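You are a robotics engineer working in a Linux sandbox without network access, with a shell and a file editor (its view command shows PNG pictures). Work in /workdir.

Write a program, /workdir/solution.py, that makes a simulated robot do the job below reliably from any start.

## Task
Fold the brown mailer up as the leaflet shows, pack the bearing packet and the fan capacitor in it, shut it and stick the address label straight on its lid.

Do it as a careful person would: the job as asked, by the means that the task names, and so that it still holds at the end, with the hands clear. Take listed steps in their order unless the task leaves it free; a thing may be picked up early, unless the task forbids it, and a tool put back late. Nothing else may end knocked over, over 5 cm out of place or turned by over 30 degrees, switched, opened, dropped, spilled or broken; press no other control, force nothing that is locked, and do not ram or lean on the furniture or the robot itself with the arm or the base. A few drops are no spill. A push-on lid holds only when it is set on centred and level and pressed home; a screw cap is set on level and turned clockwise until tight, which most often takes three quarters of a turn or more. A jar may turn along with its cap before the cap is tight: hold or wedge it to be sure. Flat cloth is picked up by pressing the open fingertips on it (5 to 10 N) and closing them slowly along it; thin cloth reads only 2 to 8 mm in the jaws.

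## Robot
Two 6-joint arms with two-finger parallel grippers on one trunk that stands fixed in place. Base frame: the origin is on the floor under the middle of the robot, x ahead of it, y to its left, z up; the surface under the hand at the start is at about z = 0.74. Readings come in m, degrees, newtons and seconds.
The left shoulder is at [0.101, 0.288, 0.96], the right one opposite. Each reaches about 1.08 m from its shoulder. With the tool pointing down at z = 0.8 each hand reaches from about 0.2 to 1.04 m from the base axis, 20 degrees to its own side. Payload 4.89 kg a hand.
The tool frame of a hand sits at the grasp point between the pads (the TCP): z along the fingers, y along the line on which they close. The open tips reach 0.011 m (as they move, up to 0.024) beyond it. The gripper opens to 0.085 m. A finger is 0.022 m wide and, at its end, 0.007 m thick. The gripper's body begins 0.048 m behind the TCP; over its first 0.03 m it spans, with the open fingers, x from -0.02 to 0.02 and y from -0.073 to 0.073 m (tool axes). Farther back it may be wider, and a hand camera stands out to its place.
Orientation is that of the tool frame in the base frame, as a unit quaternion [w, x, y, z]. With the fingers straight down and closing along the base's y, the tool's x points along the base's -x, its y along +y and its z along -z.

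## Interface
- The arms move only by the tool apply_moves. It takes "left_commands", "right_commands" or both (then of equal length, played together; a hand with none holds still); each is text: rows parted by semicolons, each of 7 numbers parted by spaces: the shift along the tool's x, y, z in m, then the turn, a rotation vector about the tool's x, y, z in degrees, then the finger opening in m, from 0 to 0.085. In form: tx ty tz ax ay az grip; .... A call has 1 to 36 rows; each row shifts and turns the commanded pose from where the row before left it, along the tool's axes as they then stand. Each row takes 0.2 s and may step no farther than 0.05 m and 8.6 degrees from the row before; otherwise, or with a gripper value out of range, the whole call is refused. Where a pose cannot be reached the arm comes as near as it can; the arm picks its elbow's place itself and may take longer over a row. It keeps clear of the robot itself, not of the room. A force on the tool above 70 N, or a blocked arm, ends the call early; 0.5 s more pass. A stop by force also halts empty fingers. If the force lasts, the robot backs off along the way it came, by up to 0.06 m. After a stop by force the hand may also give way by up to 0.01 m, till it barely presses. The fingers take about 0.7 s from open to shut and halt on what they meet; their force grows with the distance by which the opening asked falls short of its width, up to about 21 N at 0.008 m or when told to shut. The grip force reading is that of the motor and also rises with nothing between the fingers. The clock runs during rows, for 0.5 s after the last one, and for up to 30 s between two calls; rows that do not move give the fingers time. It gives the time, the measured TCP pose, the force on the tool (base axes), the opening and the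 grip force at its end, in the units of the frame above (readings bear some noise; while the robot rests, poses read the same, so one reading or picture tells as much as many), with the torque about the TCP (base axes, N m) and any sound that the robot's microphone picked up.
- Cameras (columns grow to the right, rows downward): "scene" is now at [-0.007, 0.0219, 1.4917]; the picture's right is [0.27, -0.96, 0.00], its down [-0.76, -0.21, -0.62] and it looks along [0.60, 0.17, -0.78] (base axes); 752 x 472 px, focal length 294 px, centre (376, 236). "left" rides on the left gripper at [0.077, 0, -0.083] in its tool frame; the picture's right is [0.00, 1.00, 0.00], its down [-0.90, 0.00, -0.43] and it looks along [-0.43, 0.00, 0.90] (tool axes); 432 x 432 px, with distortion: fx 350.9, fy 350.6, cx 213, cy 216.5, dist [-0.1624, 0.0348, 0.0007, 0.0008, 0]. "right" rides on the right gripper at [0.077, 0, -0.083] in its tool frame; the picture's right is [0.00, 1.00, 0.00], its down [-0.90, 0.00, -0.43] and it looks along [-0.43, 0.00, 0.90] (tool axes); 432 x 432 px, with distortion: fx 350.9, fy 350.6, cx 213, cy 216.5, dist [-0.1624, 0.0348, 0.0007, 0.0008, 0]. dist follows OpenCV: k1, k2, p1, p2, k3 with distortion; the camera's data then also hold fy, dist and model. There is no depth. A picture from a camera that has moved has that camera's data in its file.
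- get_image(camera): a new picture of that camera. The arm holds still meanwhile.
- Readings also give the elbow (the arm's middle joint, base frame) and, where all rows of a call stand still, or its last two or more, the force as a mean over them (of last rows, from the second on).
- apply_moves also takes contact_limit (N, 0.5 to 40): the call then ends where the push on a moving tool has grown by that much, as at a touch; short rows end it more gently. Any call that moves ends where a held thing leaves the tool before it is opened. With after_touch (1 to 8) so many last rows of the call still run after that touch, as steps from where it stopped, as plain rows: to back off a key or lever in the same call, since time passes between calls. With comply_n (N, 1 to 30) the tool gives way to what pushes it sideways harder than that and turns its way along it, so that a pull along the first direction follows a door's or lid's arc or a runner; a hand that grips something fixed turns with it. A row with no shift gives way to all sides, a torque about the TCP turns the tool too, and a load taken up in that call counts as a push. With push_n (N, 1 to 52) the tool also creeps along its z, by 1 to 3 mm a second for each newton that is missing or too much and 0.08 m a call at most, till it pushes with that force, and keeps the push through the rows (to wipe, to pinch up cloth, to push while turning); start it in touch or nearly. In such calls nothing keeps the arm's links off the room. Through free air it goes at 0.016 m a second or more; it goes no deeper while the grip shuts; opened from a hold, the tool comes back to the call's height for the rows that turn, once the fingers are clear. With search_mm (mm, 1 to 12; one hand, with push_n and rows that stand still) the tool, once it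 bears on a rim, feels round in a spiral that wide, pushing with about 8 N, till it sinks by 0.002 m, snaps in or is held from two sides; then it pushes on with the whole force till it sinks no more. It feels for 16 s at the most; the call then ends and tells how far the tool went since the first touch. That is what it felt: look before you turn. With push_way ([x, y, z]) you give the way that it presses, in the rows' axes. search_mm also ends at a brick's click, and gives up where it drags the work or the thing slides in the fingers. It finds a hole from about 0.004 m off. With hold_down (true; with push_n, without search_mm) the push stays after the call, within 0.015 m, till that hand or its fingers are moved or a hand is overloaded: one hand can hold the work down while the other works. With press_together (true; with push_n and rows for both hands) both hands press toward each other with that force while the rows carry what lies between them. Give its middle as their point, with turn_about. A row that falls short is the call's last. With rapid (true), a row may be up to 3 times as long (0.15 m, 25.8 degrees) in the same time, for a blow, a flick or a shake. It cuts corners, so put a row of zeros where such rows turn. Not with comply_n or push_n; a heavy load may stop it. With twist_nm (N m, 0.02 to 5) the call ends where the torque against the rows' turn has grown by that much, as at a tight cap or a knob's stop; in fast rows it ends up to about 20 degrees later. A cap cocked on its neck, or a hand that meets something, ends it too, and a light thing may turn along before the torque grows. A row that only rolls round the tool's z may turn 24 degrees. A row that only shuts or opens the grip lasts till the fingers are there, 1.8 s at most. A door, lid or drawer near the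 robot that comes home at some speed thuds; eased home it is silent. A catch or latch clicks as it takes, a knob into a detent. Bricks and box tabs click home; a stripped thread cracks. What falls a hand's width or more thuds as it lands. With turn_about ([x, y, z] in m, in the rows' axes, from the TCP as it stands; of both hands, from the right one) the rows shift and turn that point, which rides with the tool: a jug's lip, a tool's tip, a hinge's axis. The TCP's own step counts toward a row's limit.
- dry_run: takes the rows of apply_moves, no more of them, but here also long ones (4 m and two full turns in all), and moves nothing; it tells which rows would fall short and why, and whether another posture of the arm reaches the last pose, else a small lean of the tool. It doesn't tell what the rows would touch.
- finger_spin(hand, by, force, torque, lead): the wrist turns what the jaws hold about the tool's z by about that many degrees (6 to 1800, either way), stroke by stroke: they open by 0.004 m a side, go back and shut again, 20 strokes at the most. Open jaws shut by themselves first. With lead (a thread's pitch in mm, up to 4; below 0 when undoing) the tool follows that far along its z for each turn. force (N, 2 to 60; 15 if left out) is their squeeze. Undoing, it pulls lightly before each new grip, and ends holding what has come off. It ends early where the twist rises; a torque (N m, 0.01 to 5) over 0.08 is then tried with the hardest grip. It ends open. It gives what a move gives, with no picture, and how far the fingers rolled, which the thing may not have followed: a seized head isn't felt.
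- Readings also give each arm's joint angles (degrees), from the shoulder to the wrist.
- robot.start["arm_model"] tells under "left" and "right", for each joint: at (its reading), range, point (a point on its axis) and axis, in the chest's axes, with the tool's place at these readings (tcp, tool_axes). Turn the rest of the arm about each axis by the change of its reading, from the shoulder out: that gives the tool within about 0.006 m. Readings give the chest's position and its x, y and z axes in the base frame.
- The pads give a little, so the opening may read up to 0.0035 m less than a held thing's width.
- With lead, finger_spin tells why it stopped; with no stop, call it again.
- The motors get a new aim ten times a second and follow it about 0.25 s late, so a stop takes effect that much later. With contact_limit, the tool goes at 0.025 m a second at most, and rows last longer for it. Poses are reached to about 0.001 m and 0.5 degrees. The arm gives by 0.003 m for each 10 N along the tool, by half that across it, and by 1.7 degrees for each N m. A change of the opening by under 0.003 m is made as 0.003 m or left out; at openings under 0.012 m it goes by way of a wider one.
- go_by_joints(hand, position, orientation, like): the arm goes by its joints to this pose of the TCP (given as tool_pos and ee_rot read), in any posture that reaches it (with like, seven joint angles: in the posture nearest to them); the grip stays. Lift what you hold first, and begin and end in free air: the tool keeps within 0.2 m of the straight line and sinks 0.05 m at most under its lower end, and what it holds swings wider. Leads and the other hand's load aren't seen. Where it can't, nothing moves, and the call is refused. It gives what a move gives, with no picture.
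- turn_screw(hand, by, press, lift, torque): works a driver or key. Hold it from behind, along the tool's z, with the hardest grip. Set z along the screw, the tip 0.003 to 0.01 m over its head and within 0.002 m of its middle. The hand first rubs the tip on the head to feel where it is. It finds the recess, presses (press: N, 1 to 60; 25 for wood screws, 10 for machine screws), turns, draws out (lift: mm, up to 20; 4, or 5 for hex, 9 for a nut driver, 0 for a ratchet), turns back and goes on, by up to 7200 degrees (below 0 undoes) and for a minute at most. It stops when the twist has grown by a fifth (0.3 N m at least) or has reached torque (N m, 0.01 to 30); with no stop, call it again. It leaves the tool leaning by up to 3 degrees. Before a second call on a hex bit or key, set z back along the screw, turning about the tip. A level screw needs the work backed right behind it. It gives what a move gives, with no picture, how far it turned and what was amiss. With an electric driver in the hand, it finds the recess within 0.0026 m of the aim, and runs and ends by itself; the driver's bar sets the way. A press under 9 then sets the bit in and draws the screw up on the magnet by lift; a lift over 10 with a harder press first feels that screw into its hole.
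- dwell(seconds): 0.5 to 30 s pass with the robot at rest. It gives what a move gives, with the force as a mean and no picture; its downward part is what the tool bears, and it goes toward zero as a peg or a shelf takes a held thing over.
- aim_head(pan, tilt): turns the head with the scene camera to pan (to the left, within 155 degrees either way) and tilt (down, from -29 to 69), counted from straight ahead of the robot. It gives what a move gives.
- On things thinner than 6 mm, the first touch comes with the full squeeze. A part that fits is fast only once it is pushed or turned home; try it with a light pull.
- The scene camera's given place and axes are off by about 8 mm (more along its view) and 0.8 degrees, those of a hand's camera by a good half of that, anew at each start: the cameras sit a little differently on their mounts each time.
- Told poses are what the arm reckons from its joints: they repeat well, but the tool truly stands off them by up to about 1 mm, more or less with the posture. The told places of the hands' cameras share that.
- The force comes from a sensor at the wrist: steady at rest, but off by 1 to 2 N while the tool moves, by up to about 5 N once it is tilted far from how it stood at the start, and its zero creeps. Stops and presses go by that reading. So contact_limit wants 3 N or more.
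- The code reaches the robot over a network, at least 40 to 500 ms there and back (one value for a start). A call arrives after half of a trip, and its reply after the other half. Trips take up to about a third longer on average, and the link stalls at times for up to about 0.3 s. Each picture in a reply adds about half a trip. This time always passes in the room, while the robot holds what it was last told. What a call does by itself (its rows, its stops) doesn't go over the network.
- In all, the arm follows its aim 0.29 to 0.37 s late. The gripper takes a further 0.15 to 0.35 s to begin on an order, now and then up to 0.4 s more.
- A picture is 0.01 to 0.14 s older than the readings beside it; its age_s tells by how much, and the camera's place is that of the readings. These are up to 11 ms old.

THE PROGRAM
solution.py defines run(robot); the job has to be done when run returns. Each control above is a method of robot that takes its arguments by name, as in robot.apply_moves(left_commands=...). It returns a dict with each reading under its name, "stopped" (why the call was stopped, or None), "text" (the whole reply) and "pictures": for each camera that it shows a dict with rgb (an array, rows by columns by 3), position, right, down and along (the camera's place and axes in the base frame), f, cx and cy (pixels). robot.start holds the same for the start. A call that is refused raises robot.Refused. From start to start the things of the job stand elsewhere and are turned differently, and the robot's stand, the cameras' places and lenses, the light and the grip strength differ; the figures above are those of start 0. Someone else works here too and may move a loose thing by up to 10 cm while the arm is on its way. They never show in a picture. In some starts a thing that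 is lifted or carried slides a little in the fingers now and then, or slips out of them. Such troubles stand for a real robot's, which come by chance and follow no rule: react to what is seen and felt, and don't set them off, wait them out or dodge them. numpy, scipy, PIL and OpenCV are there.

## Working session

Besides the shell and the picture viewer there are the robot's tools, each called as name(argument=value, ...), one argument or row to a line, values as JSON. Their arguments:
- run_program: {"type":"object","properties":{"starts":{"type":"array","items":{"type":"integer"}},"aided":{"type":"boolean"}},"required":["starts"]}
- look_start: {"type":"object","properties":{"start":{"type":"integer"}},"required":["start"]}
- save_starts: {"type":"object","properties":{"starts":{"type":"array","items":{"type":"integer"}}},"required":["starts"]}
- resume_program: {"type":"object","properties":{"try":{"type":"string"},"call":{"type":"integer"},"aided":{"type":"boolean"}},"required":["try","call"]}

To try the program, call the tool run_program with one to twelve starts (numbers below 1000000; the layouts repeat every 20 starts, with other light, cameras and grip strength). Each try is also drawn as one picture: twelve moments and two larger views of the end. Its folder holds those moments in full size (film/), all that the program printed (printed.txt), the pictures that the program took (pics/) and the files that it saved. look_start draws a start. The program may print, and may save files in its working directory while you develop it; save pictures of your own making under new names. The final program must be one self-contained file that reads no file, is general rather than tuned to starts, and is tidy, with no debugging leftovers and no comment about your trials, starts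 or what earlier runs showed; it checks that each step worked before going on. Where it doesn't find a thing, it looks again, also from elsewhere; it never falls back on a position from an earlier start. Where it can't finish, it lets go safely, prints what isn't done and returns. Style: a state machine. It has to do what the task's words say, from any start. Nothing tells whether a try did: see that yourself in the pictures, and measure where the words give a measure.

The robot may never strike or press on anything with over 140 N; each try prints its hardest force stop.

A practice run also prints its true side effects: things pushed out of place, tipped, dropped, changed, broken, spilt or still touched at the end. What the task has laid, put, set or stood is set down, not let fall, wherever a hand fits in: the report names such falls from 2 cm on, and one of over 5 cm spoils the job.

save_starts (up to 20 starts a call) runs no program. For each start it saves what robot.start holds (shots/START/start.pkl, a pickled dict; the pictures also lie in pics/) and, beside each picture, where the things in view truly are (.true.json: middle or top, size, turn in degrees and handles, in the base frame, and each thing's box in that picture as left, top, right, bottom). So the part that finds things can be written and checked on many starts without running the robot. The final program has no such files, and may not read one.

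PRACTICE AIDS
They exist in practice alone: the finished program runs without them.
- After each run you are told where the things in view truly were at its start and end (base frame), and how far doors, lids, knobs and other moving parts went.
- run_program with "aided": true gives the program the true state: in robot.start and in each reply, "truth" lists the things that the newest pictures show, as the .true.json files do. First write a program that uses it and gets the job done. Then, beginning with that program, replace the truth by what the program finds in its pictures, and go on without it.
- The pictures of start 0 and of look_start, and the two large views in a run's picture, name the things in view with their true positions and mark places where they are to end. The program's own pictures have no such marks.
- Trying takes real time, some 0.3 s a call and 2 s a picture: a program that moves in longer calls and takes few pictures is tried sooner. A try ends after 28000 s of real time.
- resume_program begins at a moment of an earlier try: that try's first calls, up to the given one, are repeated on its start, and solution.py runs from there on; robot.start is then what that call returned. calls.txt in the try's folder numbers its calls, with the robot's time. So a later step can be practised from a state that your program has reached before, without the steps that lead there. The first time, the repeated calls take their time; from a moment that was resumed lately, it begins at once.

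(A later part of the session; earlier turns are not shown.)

run_program(
  starts=[167,171,162,166,160,164,169,172,176,177],
)

```text
start 167: the program ran to its end; ended at 921 s after 424 calls; force stops 0; side effects: none; picture: runs/116_start167/film.png
truly, at the start (base frame, m): brown mailer middle [0.665, -0.043, 0.741], turned -73.0 degrees; bearing packet middle [0.923, 0.271, 0.749], turned -76.0 degrees; brown mailer inside top [0.669, -0.042, 0.743], turned -73.0 degrees; fan capacitor middle [0.816, 0.325, 0.749], turned 50.0 degrees; address label middle [0.926, -0.406, 0.81], turned -61.0 degrees; brown mailer right front ear middle [0.612, -0.186, 0.741], turned to -0.0 degrees (shut 90.0, open 0.0); brown mailer right outer wall middle [0.702, -0.168, 0.741], turned to 0.0 degrees (shut 90.0, open 0.0); brown mailer front wall middle [0.576, -0.069, 0.741], turned to 0.0 degrees (shut 90.0, open 0.0); brown mailer right wall top middle [0.712, -0.201, 0.741], turned to 0.0 degrees (shut 90.0, open 0.0); brown mailer right inner wall middle [0.722, -0.234, 0.741], turned to 0.0 degrees (shut 90.0, open 0.0); brown mailer left inner wall middle [0.609, 0.148, 0.741], turned to 0.0 degrees (shut 90.0, open 0.0); brown mailer left wall top middle [0.618, 0.115, 0.741], turned to 0.0 degrees (shut 90.0, open 0.0); brown mailer right back ear middle [0.788, -0.134, 0.741], turned to 0.0 degrees (shut 90.0, open 0.0); brown mailer left outer wall middle [0.628, 0.082, 0.741], turned to 0.0 degrees (shut 90.0, open 0.0); brown mailer left front ear middle [0.543, 0.048, 0.741], turned to -0.0 degrees (shut 90.0, open 0.0); brown mailer left back ear middle [0.718, 0.1, 0.741], turned to 0.0 degrees (shut 90.0, open 0.0)
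truly, at the end (base frame, m): address label middle [0.637, 0.069, 0.804], turned -90.0 degrees; brown mailer left wall top middle [0.64, 0.186, 0.805], turned to 82.1 degrees (shut 90.0, open 0.0)
truly, parts that move: brown mailer right front ear turns from 90 (shut) to 0 (open) degrees: -0 at the start, -28 to 144 on the way, 89.5 at the end; brown mailer right outer wall turns from 90 (shut) to 0 (open) degrees: 0 at the start, -0.2 to 90.4 on the way, 89.6 at the end; brown mailer front wall turns from 90 (shut) to 0 (open) degrees: 0 at the start, -0.6 to 147 on the way, 89.4 at the end; brown mailer right wall top turns from 90 (shut) to 0 (open) degrees: 0 at the start, 0 to 99.7 on the way, 83 at the end; brown mailer right inner wall turns from 90 (shut) to 0 (open) degrees: 0 at the start, 0 to 108.9 on the way, 96.3 at the end; brown mailer left inner wall turns from 90 (shut) to 0 (open) degrees: 0 at the start, 0 to 109.6 on the way, 97.2 at the end; brown mailer left wall top turns from 90 (shut) to 0 (open) degrees: 0 at the start, 0 to 97.8 on the way, 82.1 at the end; brown mailer right back ear turns from 90 (shut) to 0 (open) degrees: 0 at the start, -31.6 to 141.5 on the way, 89.5 at the end

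start 171: the program ran to its end; ended at 841 s after 416 calls; force stops 0; side effects: none; picture: runs/116_start171/film.png
truly, at the start (base frame, m): brown mailer middle [0.603, 0.013, 0.741], turned -73.0 degrees; bearing packet middle [0.604, 0.372, 0.749], turned -109.0 degrees; brown mailer inside top [0.606, 0.014, 0.743], turned -73.0 degrees; fan capacitor middle [0.642, 0.256, 0.749], turned -84.0 degrees; address label middle [0.807, -0.191, 0.81], turned -68.0 degrees; brown mailer left lid wing middle [0.749, 0.172, 0.741], turned to 0.0 degrees (shut 90.0, open 0.0); brown mailer left back ear middle [0.656, 0.156, 0.741], turned to 0.0 degrees (shut 90.0, open 0.0); brown mailer right front ear middle [0.55, -0.13, 0.741], turned to -0.0 degrees (shut 90.0, open 0.0); brown mailer left inner wall middle [0.546, 0.204, 0.741], turned to 0.0 degrees (shut 90.0, open 0.0); brown mailer right outer wall middle [0.64, -0.112, 0.741], turned to 0.0 degrees (shut 90.0, open 0.0); brown mailer left wall top middle [0.556, 0.171, 0.741], turned to 0.0 degrees (shut 90.0, open 0.0); brown mailer front wall middle [0.514, -0.013, 0.741], turned to 0.0 degrees (shut 90.0, open 0.0); brown mailer right wall top middle [0.65, -0.145, 0.741], turned to 0.0 degrees (shut 90.0, open 0.0); brown mailer right inner wall middle [0.659, -0.178, 0.741], turned to 0.0 degrees (shut 90.0, open 0.0); brown mailer left outer wall middle [0.566, 0.138, 0.741], turned to 0.0 degrees (shut 90.0, open 0.0); brown mailer right back ear middle [0.725, -0.078, 0.741], turned to 0.0 degrees (shut 90.0, open 0.0)
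truly, at the end (base frame, m): address label middle [0.547, 0.063, 0.804], turned -90.0 degrees; brown mailer left wall top middle [0.55, 0.182, 0.805], turned to 81.6 degrees (shut 90.0, open 0.0); brown mailer left outer wall middle [0.55, 0.185, 0.773], turned to 89.6 degrees (shut 90.0, open 0.0); brown mailer left inner wall middle [0.55, 0.178, 0.774], turned to 97.7 degrees (shut 90.0, open 0.0); brown mailer left lid wing middle [0.551, 0.174, 0.779], turned to 89.0 degrees (shut 90.0, open 0.0)
truly, parts that move: brown mailer left lid wing turns from 90 (shut) to 0 (open) degrees: 0 at the start, 0 to 93.3 on the way, 89 at the end; brown mailer left back ear turns from 90 (shut) to 0 (open) degrees: 0 at the start, -28.1 to 145.3 on the way, 89.6 at the end; brown mailer right front ear turns from 90 (shut) to 0 (open) degrees: -0 at the start, -38.3 to 143.2 on the way, 89.5 at the end; brown mailer left inner wall turns from 90 (shut) to 0 (open) degrees: 0 at the start, 0 to 108.4 on the way, 97.7 at the end; brown mailer right outer wall turns from 90 (shut) to 0 (open) degrees: 0 at the start, -0.2 to 90.3 on the way, 89.6 at the end; brown mailer left wall top turns from 90 (shut) to 0 (open) degrees: 0 at the start, 0 to 94.5 on the way, 81.6 at the end; brown mailer front wall turns from 90 (shut) to 0 (open) degrees: 0 at the start, -1 to 149.4 on the way, 89.4 at the end; brown mailer right wall top turns from 90 (shut) to 0 (open) degrees: 0 at the start, 0 to 99.5 on the way, 82.9 at the end
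pack: the fan capacitor is not in the fingers

start 162: the program ran to its end; ended at 936 s after 433 calls; force stops 0; side effects: none; picture: runs/116_start162/film.png
truly, at the start (base frame, m): brown mailer middle [0.589, 0.108, 0.741], turned 167.0 degrees; bearing packet middle [0.444, 0.358, 0.749], turned 59.0 degrees; brown mailer inside top [0.588, 0.104, 0.743], turned 167.0 degrees; fan capacitor middle [0.431, 0.257, 0.749], turned -53.0 degrees; address label middle [0.721, -0.198, 0.81], turned -126.0 degrees; brown mailer tuck flap middle [0.529, -0.158, 0.741], turned to -0.0 degrees (shut 90.0, open 0.0); brown mailer lid middle [0.548, -0.072, 0.741], turned to -0.0 degrees (shut 90.0, open 0.0); brown mailer left lid wing middle [0.656, -0.098, 0.741], turned to 0.0 degrees (shut 90.0, open 0.0); brown mailer right lid wing middle [0.44, -0.049, 0.741], turned to 0.0 degrees (shut 90.0, open 0.0); brown mailer back wall middle [0.568, 0.017, 0.741], turned to -0.0 degrees (shut 90.0, open 0.0); brown mailer left back ear middle [0.688, -0.009, 0.741], turned to 0.0 degrees (shut 90.0, open 0.0); label feeder middle [0.765, -0.23, 0.792], turned -126.0 degrees; brown mailer right back ear middle [0.449, 0.045, 0.741], turned to 0.0 degrees (shut 90.0, open 0.0); brown mailer right front ear middle [0.49, 0.224, 0.741], turned to -0.0 degrees (shut 90.0, open 0.0); brown mailer front wall middle [0.609, 0.198, 0.741], turned to 0.0 degrees (shut 90.0, open 0.0); brown mailer left outer wall middle [0.716, 0.079, 0.741], turned to 0.0 degrees (shut 90.0, open 0.0)
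truly, at the end (base frame, m): address label middle [0.55, 0.073, 0.804], turned -90.0 degrees; brown mailer left wall top middle [0.551, 0.191, 0.805], turned to 83.8 degrees (shut 90.0, open 0.0); brown mailer left outer wall middle [0.551, 0.194, 0.773], turned to 89.6 degrees (shut 90.0, open 0.0); brown mailer left inner wall middle [0.551, 0.187, 0.774], turned to 95.6 degrees (shut 90.0, open 0.0); brown mailer left lid wing middle [0.552, 0.183, 0.779], turned to 89.0 degrees (shut 90.0, open 0.0)
truly, parts that move: brown mailer tuck flap turns from 90 (shut) to 0 (open) degrees: -0 at the start, -0 to 107.8 on the way, 88.1 at the end; brown mailer lid turns from 90 (shut) to 0 (open) degrees: -0 at the start, -0 to 91.4 on the way, 91.4 at the end; brown mailer left lid wing turns from 90 (shut) to 0 (open) degrees: 0 at the start, 0 to 94.7 on the way, 89 at the end; brown mailer right lid wing turns from 90 (shut) to 0 (open) degrees: 0 at the start, 0 to 95.2 on the way, 89 at the end; brown mailer back wall turns from 90 (shut) to 0 (open) degrees: -0 at the start, -0.5 to 149.8 on the way, 90.8 at the end; brown mailer left back ear turns from 90 (shut) to 0 (open) degrees: 0 at the start, -34.5 to 142.1 on the way, 89.6 at the end; brown mailer right back ear turns from 90 (shut) to 0 (open) degrees: 0 at the start, -34.5 to 145.7 on the way, 89.6 at the end; brown mailer right front ear turns from 90 (shut) to 0 (open) degrees: -0 at the start, -41 to 145.2 on the way, 89.5 at the end

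start 166: the program ran to its end; ended at 926 s after 421 calls; force stops 2, the hardest at 70 N; side effects: none; picture: runs/116_start166/film.png
truly, at the start (base frame, m): brown mailer middle [0.563, 0.084, 0.741], turned -29.0 degrees; bearing packet middle [0.451, 0.319, 0.749], turned -131.0 degrees; brown mailer inside top [0.565, 0.088, 0.743], turned -29.0 degrees; fan capacitor middle [0.552, 0.485, 0.749], turned 167.0 degrees; address label middle [0.51, -0.286, 0.81], turned -82.0 degrees; brown mailer left lid wing middle [0.557, 0.3, 0.741], turned to 0.0 degrees (shut 90.0, open 0.0); brown mailer left back ear middle [0.501, 0.224, 0.741], turned to 0.0 degrees (shut 90.0, open 0.0); label feeder middle [0.565, -0.278, 0.792], turned -82.0 degrees; brown mailer tuck flap middle [0.695, 0.322, 0.741], turned to -0.0 degrees (shut 90.0, open 0.0); brown mailer lid middle [0.653, 0.245, 0.741], turned to -0.0 degrees (shut 90.0, open 0.0); brown mailer right front ear middle [0.626, -0.055, 0.741], turned to -0.0 degrees (shut 90.0, open 0.0); brown mailer left inner wall middle [0.389, 0.181, 0.741], turned to 0.0 degrees (shut 90.0, open 0.0); brown mailer left wall top middle [0.419, 0.164, 0.741], turned to 0.0 degrees (shut 90.0, open 0.0); brown mailer front wall middle [0.518, 0.003, 0.741], turned to 0.0 degrees (shut 90.0, open 0.0); brown mailer left outer wall middle [0.45, 0.147, 0.741], turned to 0.0 degrees (shut 90.0, open 0.0); brown mailer back wall middle [0.608, 0.166, 0.741], turned to -0.0 degrees (shut 90.0, open 0.0)
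truly, at the end (base frame, m): address label middle [0.547, 0.07, 0.804], turned -90.0 degrees; label feeder middle [0.565, -0.278, 0.792], turned -82.0 degrees; brown mailer left wall top middle [0.549, 0.188, 0.805], turned to 83.0 degrees (shut 90.0, open 0.0); brown mailer left outer wall middle [0.549, 0.192, 0.773], turned to 89.6 degrees (shut 90.0, open 0.0); brown mailer left inner wall middle [0.549, 0.185, 0.774], turned to 96.4 degrees (shut 90.0, open 0.0); brown mailer left lid wing middle [0.55, 0.181, 0.779], turned to 89.0 degrees (shut 90.0, open 0.0)
truly, parts that move: brown mailer left lid wing turns from 90 (shut) to 0 (open) degrees: 0 at the start, 0 to 94.3 on the way, 89 at the end; brown mailer left back ear turns from 90 (shut) to 0 (open) degrees: 0 at the start, -34.7 to 140.5 on the way, 89.6 at the end; brown mailer tuck flap turns from 90 (shut) to 0 (open) degrees: -0 at the start, -0 to 109 on the way, 88.3 at the end; brown mailer lid turns from 90 (shut) to 0 (open) degrees: -0 at the start, -0.2 to 91.3 on the way, 91.3 at the end; brown mailer right front ear turns from 90 (shut) to 0 (open) degrees: -0 at the start, -35.3 to 145.3 on the way, 89.5 at the end; brown mailer left inner wall turns from 90 (shut) to 0 (open) degrees: 0 at the start, 0 to 109.4 on the way, 96.4 at the end; brown mailer left wall top turns from 90 (shut) to 0 (open) degrees: 0 at the start, 0 to 96.5 on the way, 83 at the end; brown mailer front wall turns from 90 (shut) to 0 (open) degrees: 0 at the start, -1.8 to 148.7 on the way, 89.4 at the end

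start 160: the program ran to its end; ended at 767 s after 371 calls; force stops 0; side effects: none; picture: runs/116_start160/film.png
truly, at the start (base frame, m): brown mailer middle [0.49, 0.082, 0.741], turned -89.0 degrees; bearing packet middle [0.679, 0.474, 0.749], turned 154.0 degrees; brown mailer inside top [0.494, 0.082, 0.743], turned -89.0 degrees; fan capacitor middle [0.579, 0.408, 0.749], turned 7.0 degrees; address label middle [0.745, -0.123, 0.81], turned -117.0 degrees; brown mailer right inner wall middle [0.492, -0.118, 0.741], turned to 0.0 degrees (shut 90.0, open 0.0); brown mailer right wall top middle [0.492, -0.083, 0.741], turned to 0.0 degrees (shut 90.0, open 0.0); brown mailer right back ear middle [0.583, -0.04, 0.741], turned to 0.0 degrees (shut 90.0, open 0.0); brown mailer right outer wall middle [0.492, -0.048, 0.741], turned to 0.0 degrees (shut 90.0, open 0.0); brown mailer right lid wing middle [0.677, -0.027, 0.741], turned to 0.0 degrees (shut 90.0, open 0.0); brown mailer right front ear middle [0.4, -0.042, 0.741], turned to -0.0 degrees (shut 90.0, open 0.0); brown mailer left inner wall middle [0.489, 0.281, 0.741], turned to 0.0 degrees (shut 90.0, open 0.0); brown mailer back wall middle [0.584, 0.083, 0.741], turned to -0.0 degrees (shut 90.0, open 0.0); brown mailer left wall top middle [0.489, 0.246, 0.741], turned to 0.0 degrees (shut 90.0, open 0.0); brown mailer lid middle [0.675, 0.083, 0.741], turned to -0.0 degrees (shut 90.0, open 0.0); label feeder middle [0.794, -0.147, 0.792], turned -117.0 degrees
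truly, at the end (base frame, m): address label middle [0.548, 0.116, 0.804], turned -90.0 degrees; brown mailer left wall top middle [0.549, 0.232, 0.805], turned to 82.1 degrees (shut 90.0, open 0.0); brown mailer left outer wall middle [0.549, 0.235, 0.773], turned to 89.6 degrees (shut 90.0, open 0.0); brown mailer left inner wall middle [0.549, 0.228, 0.774], turned to 97.2 degrees (shut 90.0, open 0.0); brown mailer left lid wing middle [0.549, 0.224, 0.779], turned to 89.0 degrees (shut 90.0, open 0.0)
truly, parts that move: brown mailer right inner wall turns from 90 (shut) to 0 (open) degrees: 0 at the start, 0 to 108.1 on the way, 97 at the end; brown mailer right wall top turns from 90 (shut) to 0 (open) degrees: 0 at the start, 0 to 99.7 on the way, 82.3 at the end; brown mailer right back ear turns from 90 (shut) to 0 (open) degrees: 0 at the start, -31.1 to 143.3 on the way, 89.6 at the end; brown mailer right outer wall turns from 90 (shut) to 0 (open) degrees: 0 at the start, -0.2 to 90.4 on the way, 89.6 at the end; brown mailer right lid wing turns from 90 (shut) to 0 (open) degrees: 0 at the start, 0 to 94.7 on the way, 89 at the end; brown mailer right front ear turns from 90 (shut) to 0 (open) degrees: -0 at the start, -38.3 to 145.3 on the way, 89.5 at the end; brown mailer left inner wall turns from 90 (shut) to 0 (open) degrees: 0 at the start, 0 to 109.4 on the way, 97.2 at the end; brown mailer back wall turns from 90 (shut) to 0 (open) degrees: -0 at the start, -0.5 to 148.9 on the way, 90.8 at the end

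start 164: the program ran to its end; ended at 965 s after 395 calls; force stops 0; side effects: none; picture: runs/116_start164/film.png
truly, at the start (base frame, m): brown mailer middle [0.741, 0.093, 0.741], turned -165.0 degrees; bearing packet middle [0.665, 0.408, 0.749], turned -1.0 degrees; brown mailer inside top [0.742, 0.089, 0.743], turned -165.0 degrees; fan capacitor middle [0.781, 0.328, 0.749], turned 121.0 degrees; address label middle [0.806, -0.261, 0.81], turned -127.0 degrees; brown mailer right front ear middle [0.598, 0.149, 0.741], turned to -0.0 degrees (shut 90.0, open 0.0); brown mailer front wall middle [0.716, 0.182, 0.741], turned to 0.0 degrees (shut 90.0, open 0.0); brown mailer right lid wing middle [0.683, -0.115, 0.741], turned to 0.0 degrees (shut 90.0, open 0.0); brown mailer right back ear middle [0.647, -0.028, 0.741], turned to 0.0 degrees (shut 90.0, open 0.0); brown mailer right inner wall middle [0.548, 0.041, 0.741], turned to -0.0 degrees (shut 90.0, open 0.0); brown mailer right wall top middle [0.581, 0.05, 0.741], turned to 0.0 degrees (shut 90.0, open 0.0); brown mailer right outer wall middle [0.615, 0.059, 0.741], turned to -0.0 degrees (shut 90.0, open 0.0); brown mailer lid middle [0.789, -0.085, 0.741], turned to -0.0 degrees (shut 90.0, open 0.0); brown mailer left front ear middle [0.834, 0.214, 0.741], turned to -0.0 degrees (shut 90.0, open 0.0); brown mailer back wall middle [0.765, 0.003, 0.741], turned to -0.0 degrees (shut 90.0, open 0.0); brown mailer tuck flap middle [0.812, -0.17, 0.741], turned to -0.0 degrees (shut 90.0, open 0.0)
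truly, at the end (base frame, m): address label middle [0.637, 0.066, 0.804], turned -89.0 degrees; brown mailer left wall top middle [0.638, 0.184, 0.805], turned to 82.0 degrees (shut 90.0, open 0.0)
truly, parts that move: brown mailer right front ear turns from 90 (shut) to 0 (open) degrees: -0 at the start, -29.8 to 144.2 on the way, 89.5 at the end; brown mailer front wall turns from 90 (shut) to 0 (open) degrees: 0 at the start, -1.1 to 147.4 on the way, 89.4 at the end; brown mailer right lid wing turns from 90 (shut) to 0 (open) degrees: 0 at the start, 0 to 95.6 on the way, 89 at the end; brown mailer right back ear turns from 90 (shut) to 0 (open) degrees: 0 at the start, -30.6 to 141.1 on the way, 89.5 at the end; brown mailer right inner wall turns from 90 (shut) to 0 (open) degrees: -0 at the start, -0 to 108.2 on the way, 95.8 at the end; brown mailer right wall top turns from 90 (shut) to 0 (open) degrees: 0 at the start, 0 to 99.7 on the way, 83.6 at the end; brown mailer right outer wall turns from 90 (shut) to 0 (open) degrees: -0 at the start, -0.2 to 90.4 on the way, 89.6 at the end; brown mailer lid turns from 90 (shut) to 0 (open) degrees: -0 at the start, -0 to 91.3 on the way, 91.3 at the end

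start 169: the program ran to its end; ended at 932 s after 406 calls; force stops 0; side effects: none; picture: runs/116_start169/film.png
truly, at the start (base frame, m): brown mailer middle [0.722, -0.057, 0.741], turned -56.0 degrees; bearing packet middle [0.668, 0.227, 0.749], turned 20.0 degrees; brown mailer inside top [0.725, -0.055, 0.743], turned -56.0 degrees; fan capacitor middle [0.869, 0.235, 0.749], turned -149.0 degrees; address label middle [0.711, -0.475, 0.81], turned -80.0 degrees; brown mailer right front ear middle [0.715, -0.21, 0.741], turned to -0.0 degrees (shut 90.0, open 0.0); brown mailer front wall middle [0.645, -0.109, 0.741], turned to 0.0 degrees (shut 90.0, open 0.0); brown mailer left inner wall middle [0.61, 0.108, 0.741], turned to 0.0 degrees (shut 90.0, open 0.0); brown mailer left wall top middle [0.63, 0.08, 0.741], turned to 0.0 degrees (shut 90.0, open 0.0); brown mailer right outer wall middle [0.795, -0.164, 0.741], turned to 0.0 degrees (shut 90.0, open 0.0); brown mailer right wall top middle [0.814, -0.193, 0.741], turned to 0.0 degrees (shut 90.0, open 0.0); brown mailer left outer wall middle [0.649, 0.051, 0.741], turned to 0.0 degrees (shut 90.0, open 0.0); brown mailer right inner wall middle [0.833, -0.222, 0.741], turned to 0.0 degrees (shut 90.0, open 0.0); brown mailer left front ear middle [0.577, -0.007, 0.741], turned to -0.0 degrees (shut 90.0, open 0.0); brown mailer left back ear middle [0.729, 0.096, 0.741], turned to 0.0 degrees (shut 90.0, open 0.0); label feeder middle [0.766, -0.466, 0.792], turned -80.0 degrees
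truly, at the end (base frame, m): address label middle [0.639, 0.071, 0.804], turned -90.0 degrees; label feeder middle [0.766, -0.466, 0.792], turned -80.0 degrees; brown mailer left wall top middle [0.641, 0.189, 0.805], turned to 83.5 degrees (shut 90.0, open 0.0)
truly, parts that move: brown mailer right front ear turns from 90 (shut) to 0 (open) degrees: -0 at the start, -29.4 to 144.6 on the way, 89.5 at the end; brown mailer front wall turns from 90 (shut) to 0 (open) degrees: 0 at the start, -1.5 to 147.4 on the way, 89.4 at the end; brown mailer left inner wall turns from 90 (shut) to 0 (open) degrees: 0 at the start, 0 to 99.8 on the way, 95.9 at the end; brown mailer left wall top turns from 90 (shut) to 0 (open) degrees: 0 at the start, 0 to 97.8 on the way, 83.5 at the end; brown mailer right outer wall turns from 90 (shut) to 0 (open) degrees: 0 at the start, -0.2 to 90.3 on the way, 89.6 at the end; brown mailer right wall top turns from 90 (shut) to 0 (open) degrees: 0 at the start, 0 to 99.4 on the way, 84.2 at the end; brown mailer left outer wall turns from 90 (shut) to 0 (open) degrees: 0 at the start, 0 to 90.3 on the way, 89.6 at the end; brown mailer right inner wall turns from 90 (shut) to 0 (open) degrees: 0 at the start, 0 to 101.4 on the way, 95.1 at the end

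start 172: the program ran to its end; ended at 902 s after 424 calls; force stops 0; side effects: none; picture: runs/116_start172/film.png
truly, at the start (base frame, m): brown mailer middle [0.654, 0.074, 0.741], turned 127.0 degrees; bearing packet middle [0.764, 0.315, 0.749], turned 51.0 degrees; brown mailer inside top [0.651, 0.072, 0.743], turned 127.0 degrees; fan capacitor middle [0.621, 0.412, 0.749], turned -149.0 degrees; address label middle [0.601, -0.286, 0.81], turned -82.0 degrees; brown mailer left lid wing middle [0.571, -0.125, 0.741], turned to 0.0 degrees (shut 90.0, open 0.0); brown mailer lid middle [0.506, -0.036, 0.741], turned to -0.0 degrees (shut 90.0, open 0.0); brown mailer left back ear middle [0.654, -0.079, 0.741], turned to 0.0 degrees (shut 90.0, open 0.0); brown mailer tuck flap middle [0.436, -0.089, 0.741], turned to -0.0 degrees (shut 90.0, open 0.0); brown mailer back wall middle [0.579, 0.018, 0.741], turned to -0.0 degrees (shut 90.0, open 0.0); label feeder middle [0.656, -0.278, 0.792], turned -82.0 degrees; brown mailer right lid wing middle [0.44, 0.052, 0.741], turned to 0.0 degrees (shut 90.0, open 0.0); brown mailer left outer wall middle [0.732, -0.03, 0.741], turned to 0.0 degrees (shut 90.0, open 0.0); brown mailer right inner wall middle [0.535, 0.234, 0.741], turned to 0.0 degrees (shut 90.0, open 0.0); brown mailer right wall top middle [0.556, 0.206, 0.741], turned to 0.0 degrees (shut 90.0, open 0.0); brown mailer left wall top middle [0.753, -0.058, 0.741], turned to 0.0 degrees (shut 90.0, open 0.0)
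truly, at the end (base frame, m): address label middle [0.55, 0.061, 0.804], turned -91.0 degrees; label feeder middle [0.656, -0.278, 0.792], turned -82.0 degrees; brown mailer left wall top middle [0.554, 0.181, 0.805], turned to 82.2 degrees (shut 90.0, open 0.0); brown mailer left outer wall middle [0.554, 0.184, 0.773], turned to 89.6 degrees (shut 90.0, open 0.0); brown mailer left inner wall middle [0.554, 0.177, 0.774], turned to 97.1 degrees (shut 90.0, open 0.0); brown mailer left lid wing middle [0.555, 0.173, 0.779], turned to 89.0 degrees (shut 90.0, open 0.0)
truly, parts that move: brown mailer left lid wing turns from 90 (shut) to 0 (open) degrees: 0 at the start, 0 to 94.6 on the way, 89 at the end; brown mailer lid turns from 90 (shut) to 0 (open) degrees: -0 at the start, -0 to 91.5 on the way, 91.5 at the end; brown mailer left back ear turns from 90 (shut) to 0 (open) degrees: 0 at the start, -34.5 to 143.9 on the way, 89.6 at the end; brown mailer tuck flap turns from 90 (shut) to 0 (open) degrees: -0 at the start, -0 to 108.4 on the way, 88.1 at the end; brown mailer back wall turns from 90 (shut) to 0 (open) degrees: -0 at the start, -0.5 to 149.8 on the way, 90.7 at the end; brown mailer right lid wing turns from 90 (shut) to 0 (open) degrees: 0 at the start, 0 to 95 on the way, 89 at the end; brown mailer left outer wall turns from 90 (shut) to 0 (open) degrees: 0 at the start, 0 to 90.4 on the way, 89.6 at the end; brown mailer right inner wall turns from 90 (shut) to 0 (open) degrees: 0 at the start, 0 to 107.9 on the way, 95.7 at the end

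start 176: the program ran to its end; ended at 860 s after 408 calls; force stops 0; side effects: none; picture: runs/116_start176/film.png
truly, at the start (base frame, m): brown mailer middle [0.718, -0.102, 0.741], turned -97.0 degrees; bearing packet middle [0.605, 0.19, 0.749], turned -152.0 degrees; brown mailer inside top [0.722, -0.102, 0.743], turned -97.0 degrees; fan capacitor middle [0.733, 0.326, 0.749], turned 32.0 degrees; address label middle [0.766, -0.416, 0.81], turned -67.0 degrees; brown mailer right inner wall middle [0.695, -0.299, 0.741], turned to 0.0 degrees (shut 90.0, open 0.0); brown mailer right wall top middle [0.699, -0.265, 0.741], turned to 0.0 degrees (shut 90.0, open 0.0); label feeder middle [0.816, -0.395, 0.792], turned -67.0 degrees; brown mailer right outer wall middle [0.703, -0.231, 0.741], turned to 0.0 degrees (shut 90.0, open 0.0); brown mailer right front ear middle [0.613, -0.213, 0.741], turned to -0.0 degrees (shut 90.0, open 0.0); brown mailer right back ear middle [0.795, -0.234, 0.741], turned to 0.0 degrees (shut 90.0, open 0.0); brown mailer right lid wing middle [0.89, -0.232, 0.741], turned to 0.0 degrees (shut 90.0, open 0.0); brown mailer front wall middle [0.626, -0.091, 0.741], turned to 0.0 degrees (shut 90.0, open 0.0); brown mailer back wall middle [0.811, -0.112, 0.741], turned to -0.0 degrees (shut 90.0, open 0.0); brown mailer left inner wall middle [0.741, 0.096, 0.741], turned to 0.0 degrees (shut 90.0, open 0.0); brown mailer lid middle [0.901, -0.123, 0.741], turned to -0.0 degrees (shut 90.0, open 0.0)
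truly, at the end (base frame, m): address label middle [0.638, 0.065, 0.804], turned -89.0 degrees; brown mailer left wall top middle [0.64, 0.182, 0.805], turned to 80.4 degrees (shut 90.0, open 0.0)
truly, parts that move: brown mailer right inner wall turns from 90 (shut) to 0 (open) degrees: 0 at the start, 0 to 109.2 on the way, 96 at the end; brown mailer right wall top turns from 90 (shut) to 0 (open) degrees: 0 at the start, 0 to 98.6 on the way, 83.3 at the end; brown mailer right outer wall turns from 90 (shut) to 0 (open) degrees: 0 at the start, -0.2 to 90 on the way, 89.6 at the end; brown mailer right front ear turns from 90 (shut) to 0 (open) degrees: -0 at the start, -30.6 to 145 on the way, 89.5 at the end; brown mailer right back ear turns from 90 (shut) to 0 (open) degrees: 0 at the start, -30.8 to 142.7 on the way, 89.6 at the end; brown mailer right lid wing turns from 90 (shut) to 0 (open) degrees: 0 at the start, 0 to 97.5 on the way, 89 at the end; brown mailer front wall turns from 90 (shut) to 0 (open) degrees: 0 at the start, -0.7 to 147.6 on the way, 89.4 at the end; brown mailer back wall turns from 90 (shut) to 0 (open) degrees: -0 at the start, -0.4 to 148.9 on the way, 90.8 at the end

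start 177: the program ran to its end; ended at 827 s after 396 calls; force stops 0; side effects: none; picture: runs/116_start177/film.png
truly, at the start (base frame, m): brown mailer middle [0.611, 0.143, 0.741], turned -161.0 degrees; bearing packet middle [0.751, 0.313, 0.749], turned -2.0 degrees; brown mailer inside top [0.612, 0.139, 0.743], turned -161.0 degrees; fan capacitor middle [0.623, 0.372, 0.749], turned 75.0 degrees; address label middle [0.72, -0.216, 0.81], turned -121.0 degrees; brown mailer left front ear middle [0.695, 0.27, 0.741], turned to -0.0 degrees (shut 90.0, open 0.0); brown mailer front wall middle [0.58, 0.23, 0.741], turned to 0.0 degrees (shut 90.0, open 0.0); brown mailer right lid wing middle [0.568, -0.069, 0.741], turned to 0.0 degrees (shut 90.0, open 0.0); brown mailer right back ear middle [0.526, 0.016, 0.741], turned to 0.0 degrees (shut 90.0, open 0.0); brown mailer left outer wall middle [0.733, 0.186, 0.741], turned to 0.0 degrees (shut 90.0, open 0.0); brown mailer left wall top middle [0.766, 0.198, 0.741], turned to 0.0 degrees (shut 90.0, open 0.0); brown mailer left inner wall middle [0.798, 0.209, 0.741], turned to 0.0 degrees (shut 90.0, open 0.0); brown mailer lid middle [0.672, -0.031, 0.741], turned to -0.0 degrees (shut 90.0, open 0.0); brown mailer back wall middle [0.642, 0.055, 0.741], turned to -0.0 degrees (shut 90.0, open 0.0); brown mailer tuck flap middle [0.701, -0.114, 0.741], turned to -0.0 degrees (shut 90.0, open 0.0); brown mailer right outer wall middle [0.488, 0.1, 0.741], turned to 0.0 degrees (shut 90.0, open 0.0)
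truly, at the end (base frame, m): address label middle [0.548, 0.066, 0.804], turned -91.0 degrees; brown mailer left wall top middle [0.552, 0.184, 0.805], turned to 82.0 degrees (shut 90.0, open 0.0); brown mailer left outer wall middle [0.552, 0.188, 0.773], turned to 89.6 degrees (shut 90.0, open 0.0); brown mailer left inner wall middle [0.552, 0.181, 0.774], turned to 97.3 degrees (shut 90.0, open 0.0); brown mailer left lid wing middle [0.552, 0.177, 0.779], turned to 89.0 degrees (shut 90.0, open 0.0)
truly, parts that move: brown mailer left front ear turns from 90 (shut) to 0 (open) degrees: -0 at the start, -37.4 to 143.3 on the way, 89.5 at the end; brown mailer front wall turns from 90 (shut) to 0 (open) degrees: 0 at the start, -1 to 149.1 on the way, 89.4 at the end; brown mailer right lid wing turns from 90 (shut) to 0 (open) degrees: 0 at the start, 0 to 95.7 on the way, 89 at the end; brown mailer right back ear turns from 90 (shut) to 0 (open) degrees: 0 at the start, -39.8 to 144.3 on the way, 89.5 at the end; brown mailer left outer wall turns from 90 (shut) to 0 (open) degrees: 0 at the start, 0 to 90.4 on the way, 89.6 at the end; brown mailer left wall top turns from 90 (shut) to 0 (open) degrees: 0 at the start, 0 to 98.4 on the way, 82 at the end; brown mailer left inner wall turns from 90 (shut) to 0 (open) degrees: 0 at the start, 0 to 109 on the way, 97.3 at the end; brown mailer lid turns from 90 (shut) to 0 (open) degrees: -0 at the start, -0 to 91.3 on the way, 91.3 at the end
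```

```bash
cd /workdir; cat dev/sheet.py; python3 dev/sheet.py 116
```

```text
# sheet.py RUN: per try, the last look into the open box and the last view of the shut one
import sys,glob,json,os,numpy as np,cv2
cells=[]
for d in sorted(glob.glob(f'/workdir/runs/{sys.argv[1]}_start*')):
    P=[(int(os.path.basename(f).split('_')[0]),f) for f in glob.glob(d+'/pics/*_left.json')];P.sort()
    J=[(f,json.load(open(f))) for _,f in P]
    inside=[f for f,j in J if abs(j['position'][2]-1.0787)<0.006 and abs(j['along'][2]+0.996)<0.004]
    ims=[]
    for f in (inside[-1] if inside else J[0][0],J[-1][0]):
        im=cv2.imread(f[:-4]+'png')[::-1,::-1]
        ims.append(cv2.resize(im[81:351,81:351],(300,300),interpolation=cv2.INTER_CUBIC))
    c=np.hstack(ims).copy();cv2.putText(c,d.split('start')[-1],(4,20),0,0.7,(0,255,255),2);cells.append(c)
    print(os.path.basename(d),open(d+'/printed.txt').read().replace('\n',' | ')[:300])
while len(cells)%3: cells.append(0*cells[0])
cv2.imwrite('/workdir/dev/v.png',np.vstack([np.hstack(cells[i:i+3]) for i in range(0,len(cells),3)]))
116_start160 
116_start162 
116_start164 
116_start166 
116_start167 
116_start169 
116_start171 pack: the fan capacitor is not in the fingers | 
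116_start172 
116_start176 
116_start177 
```

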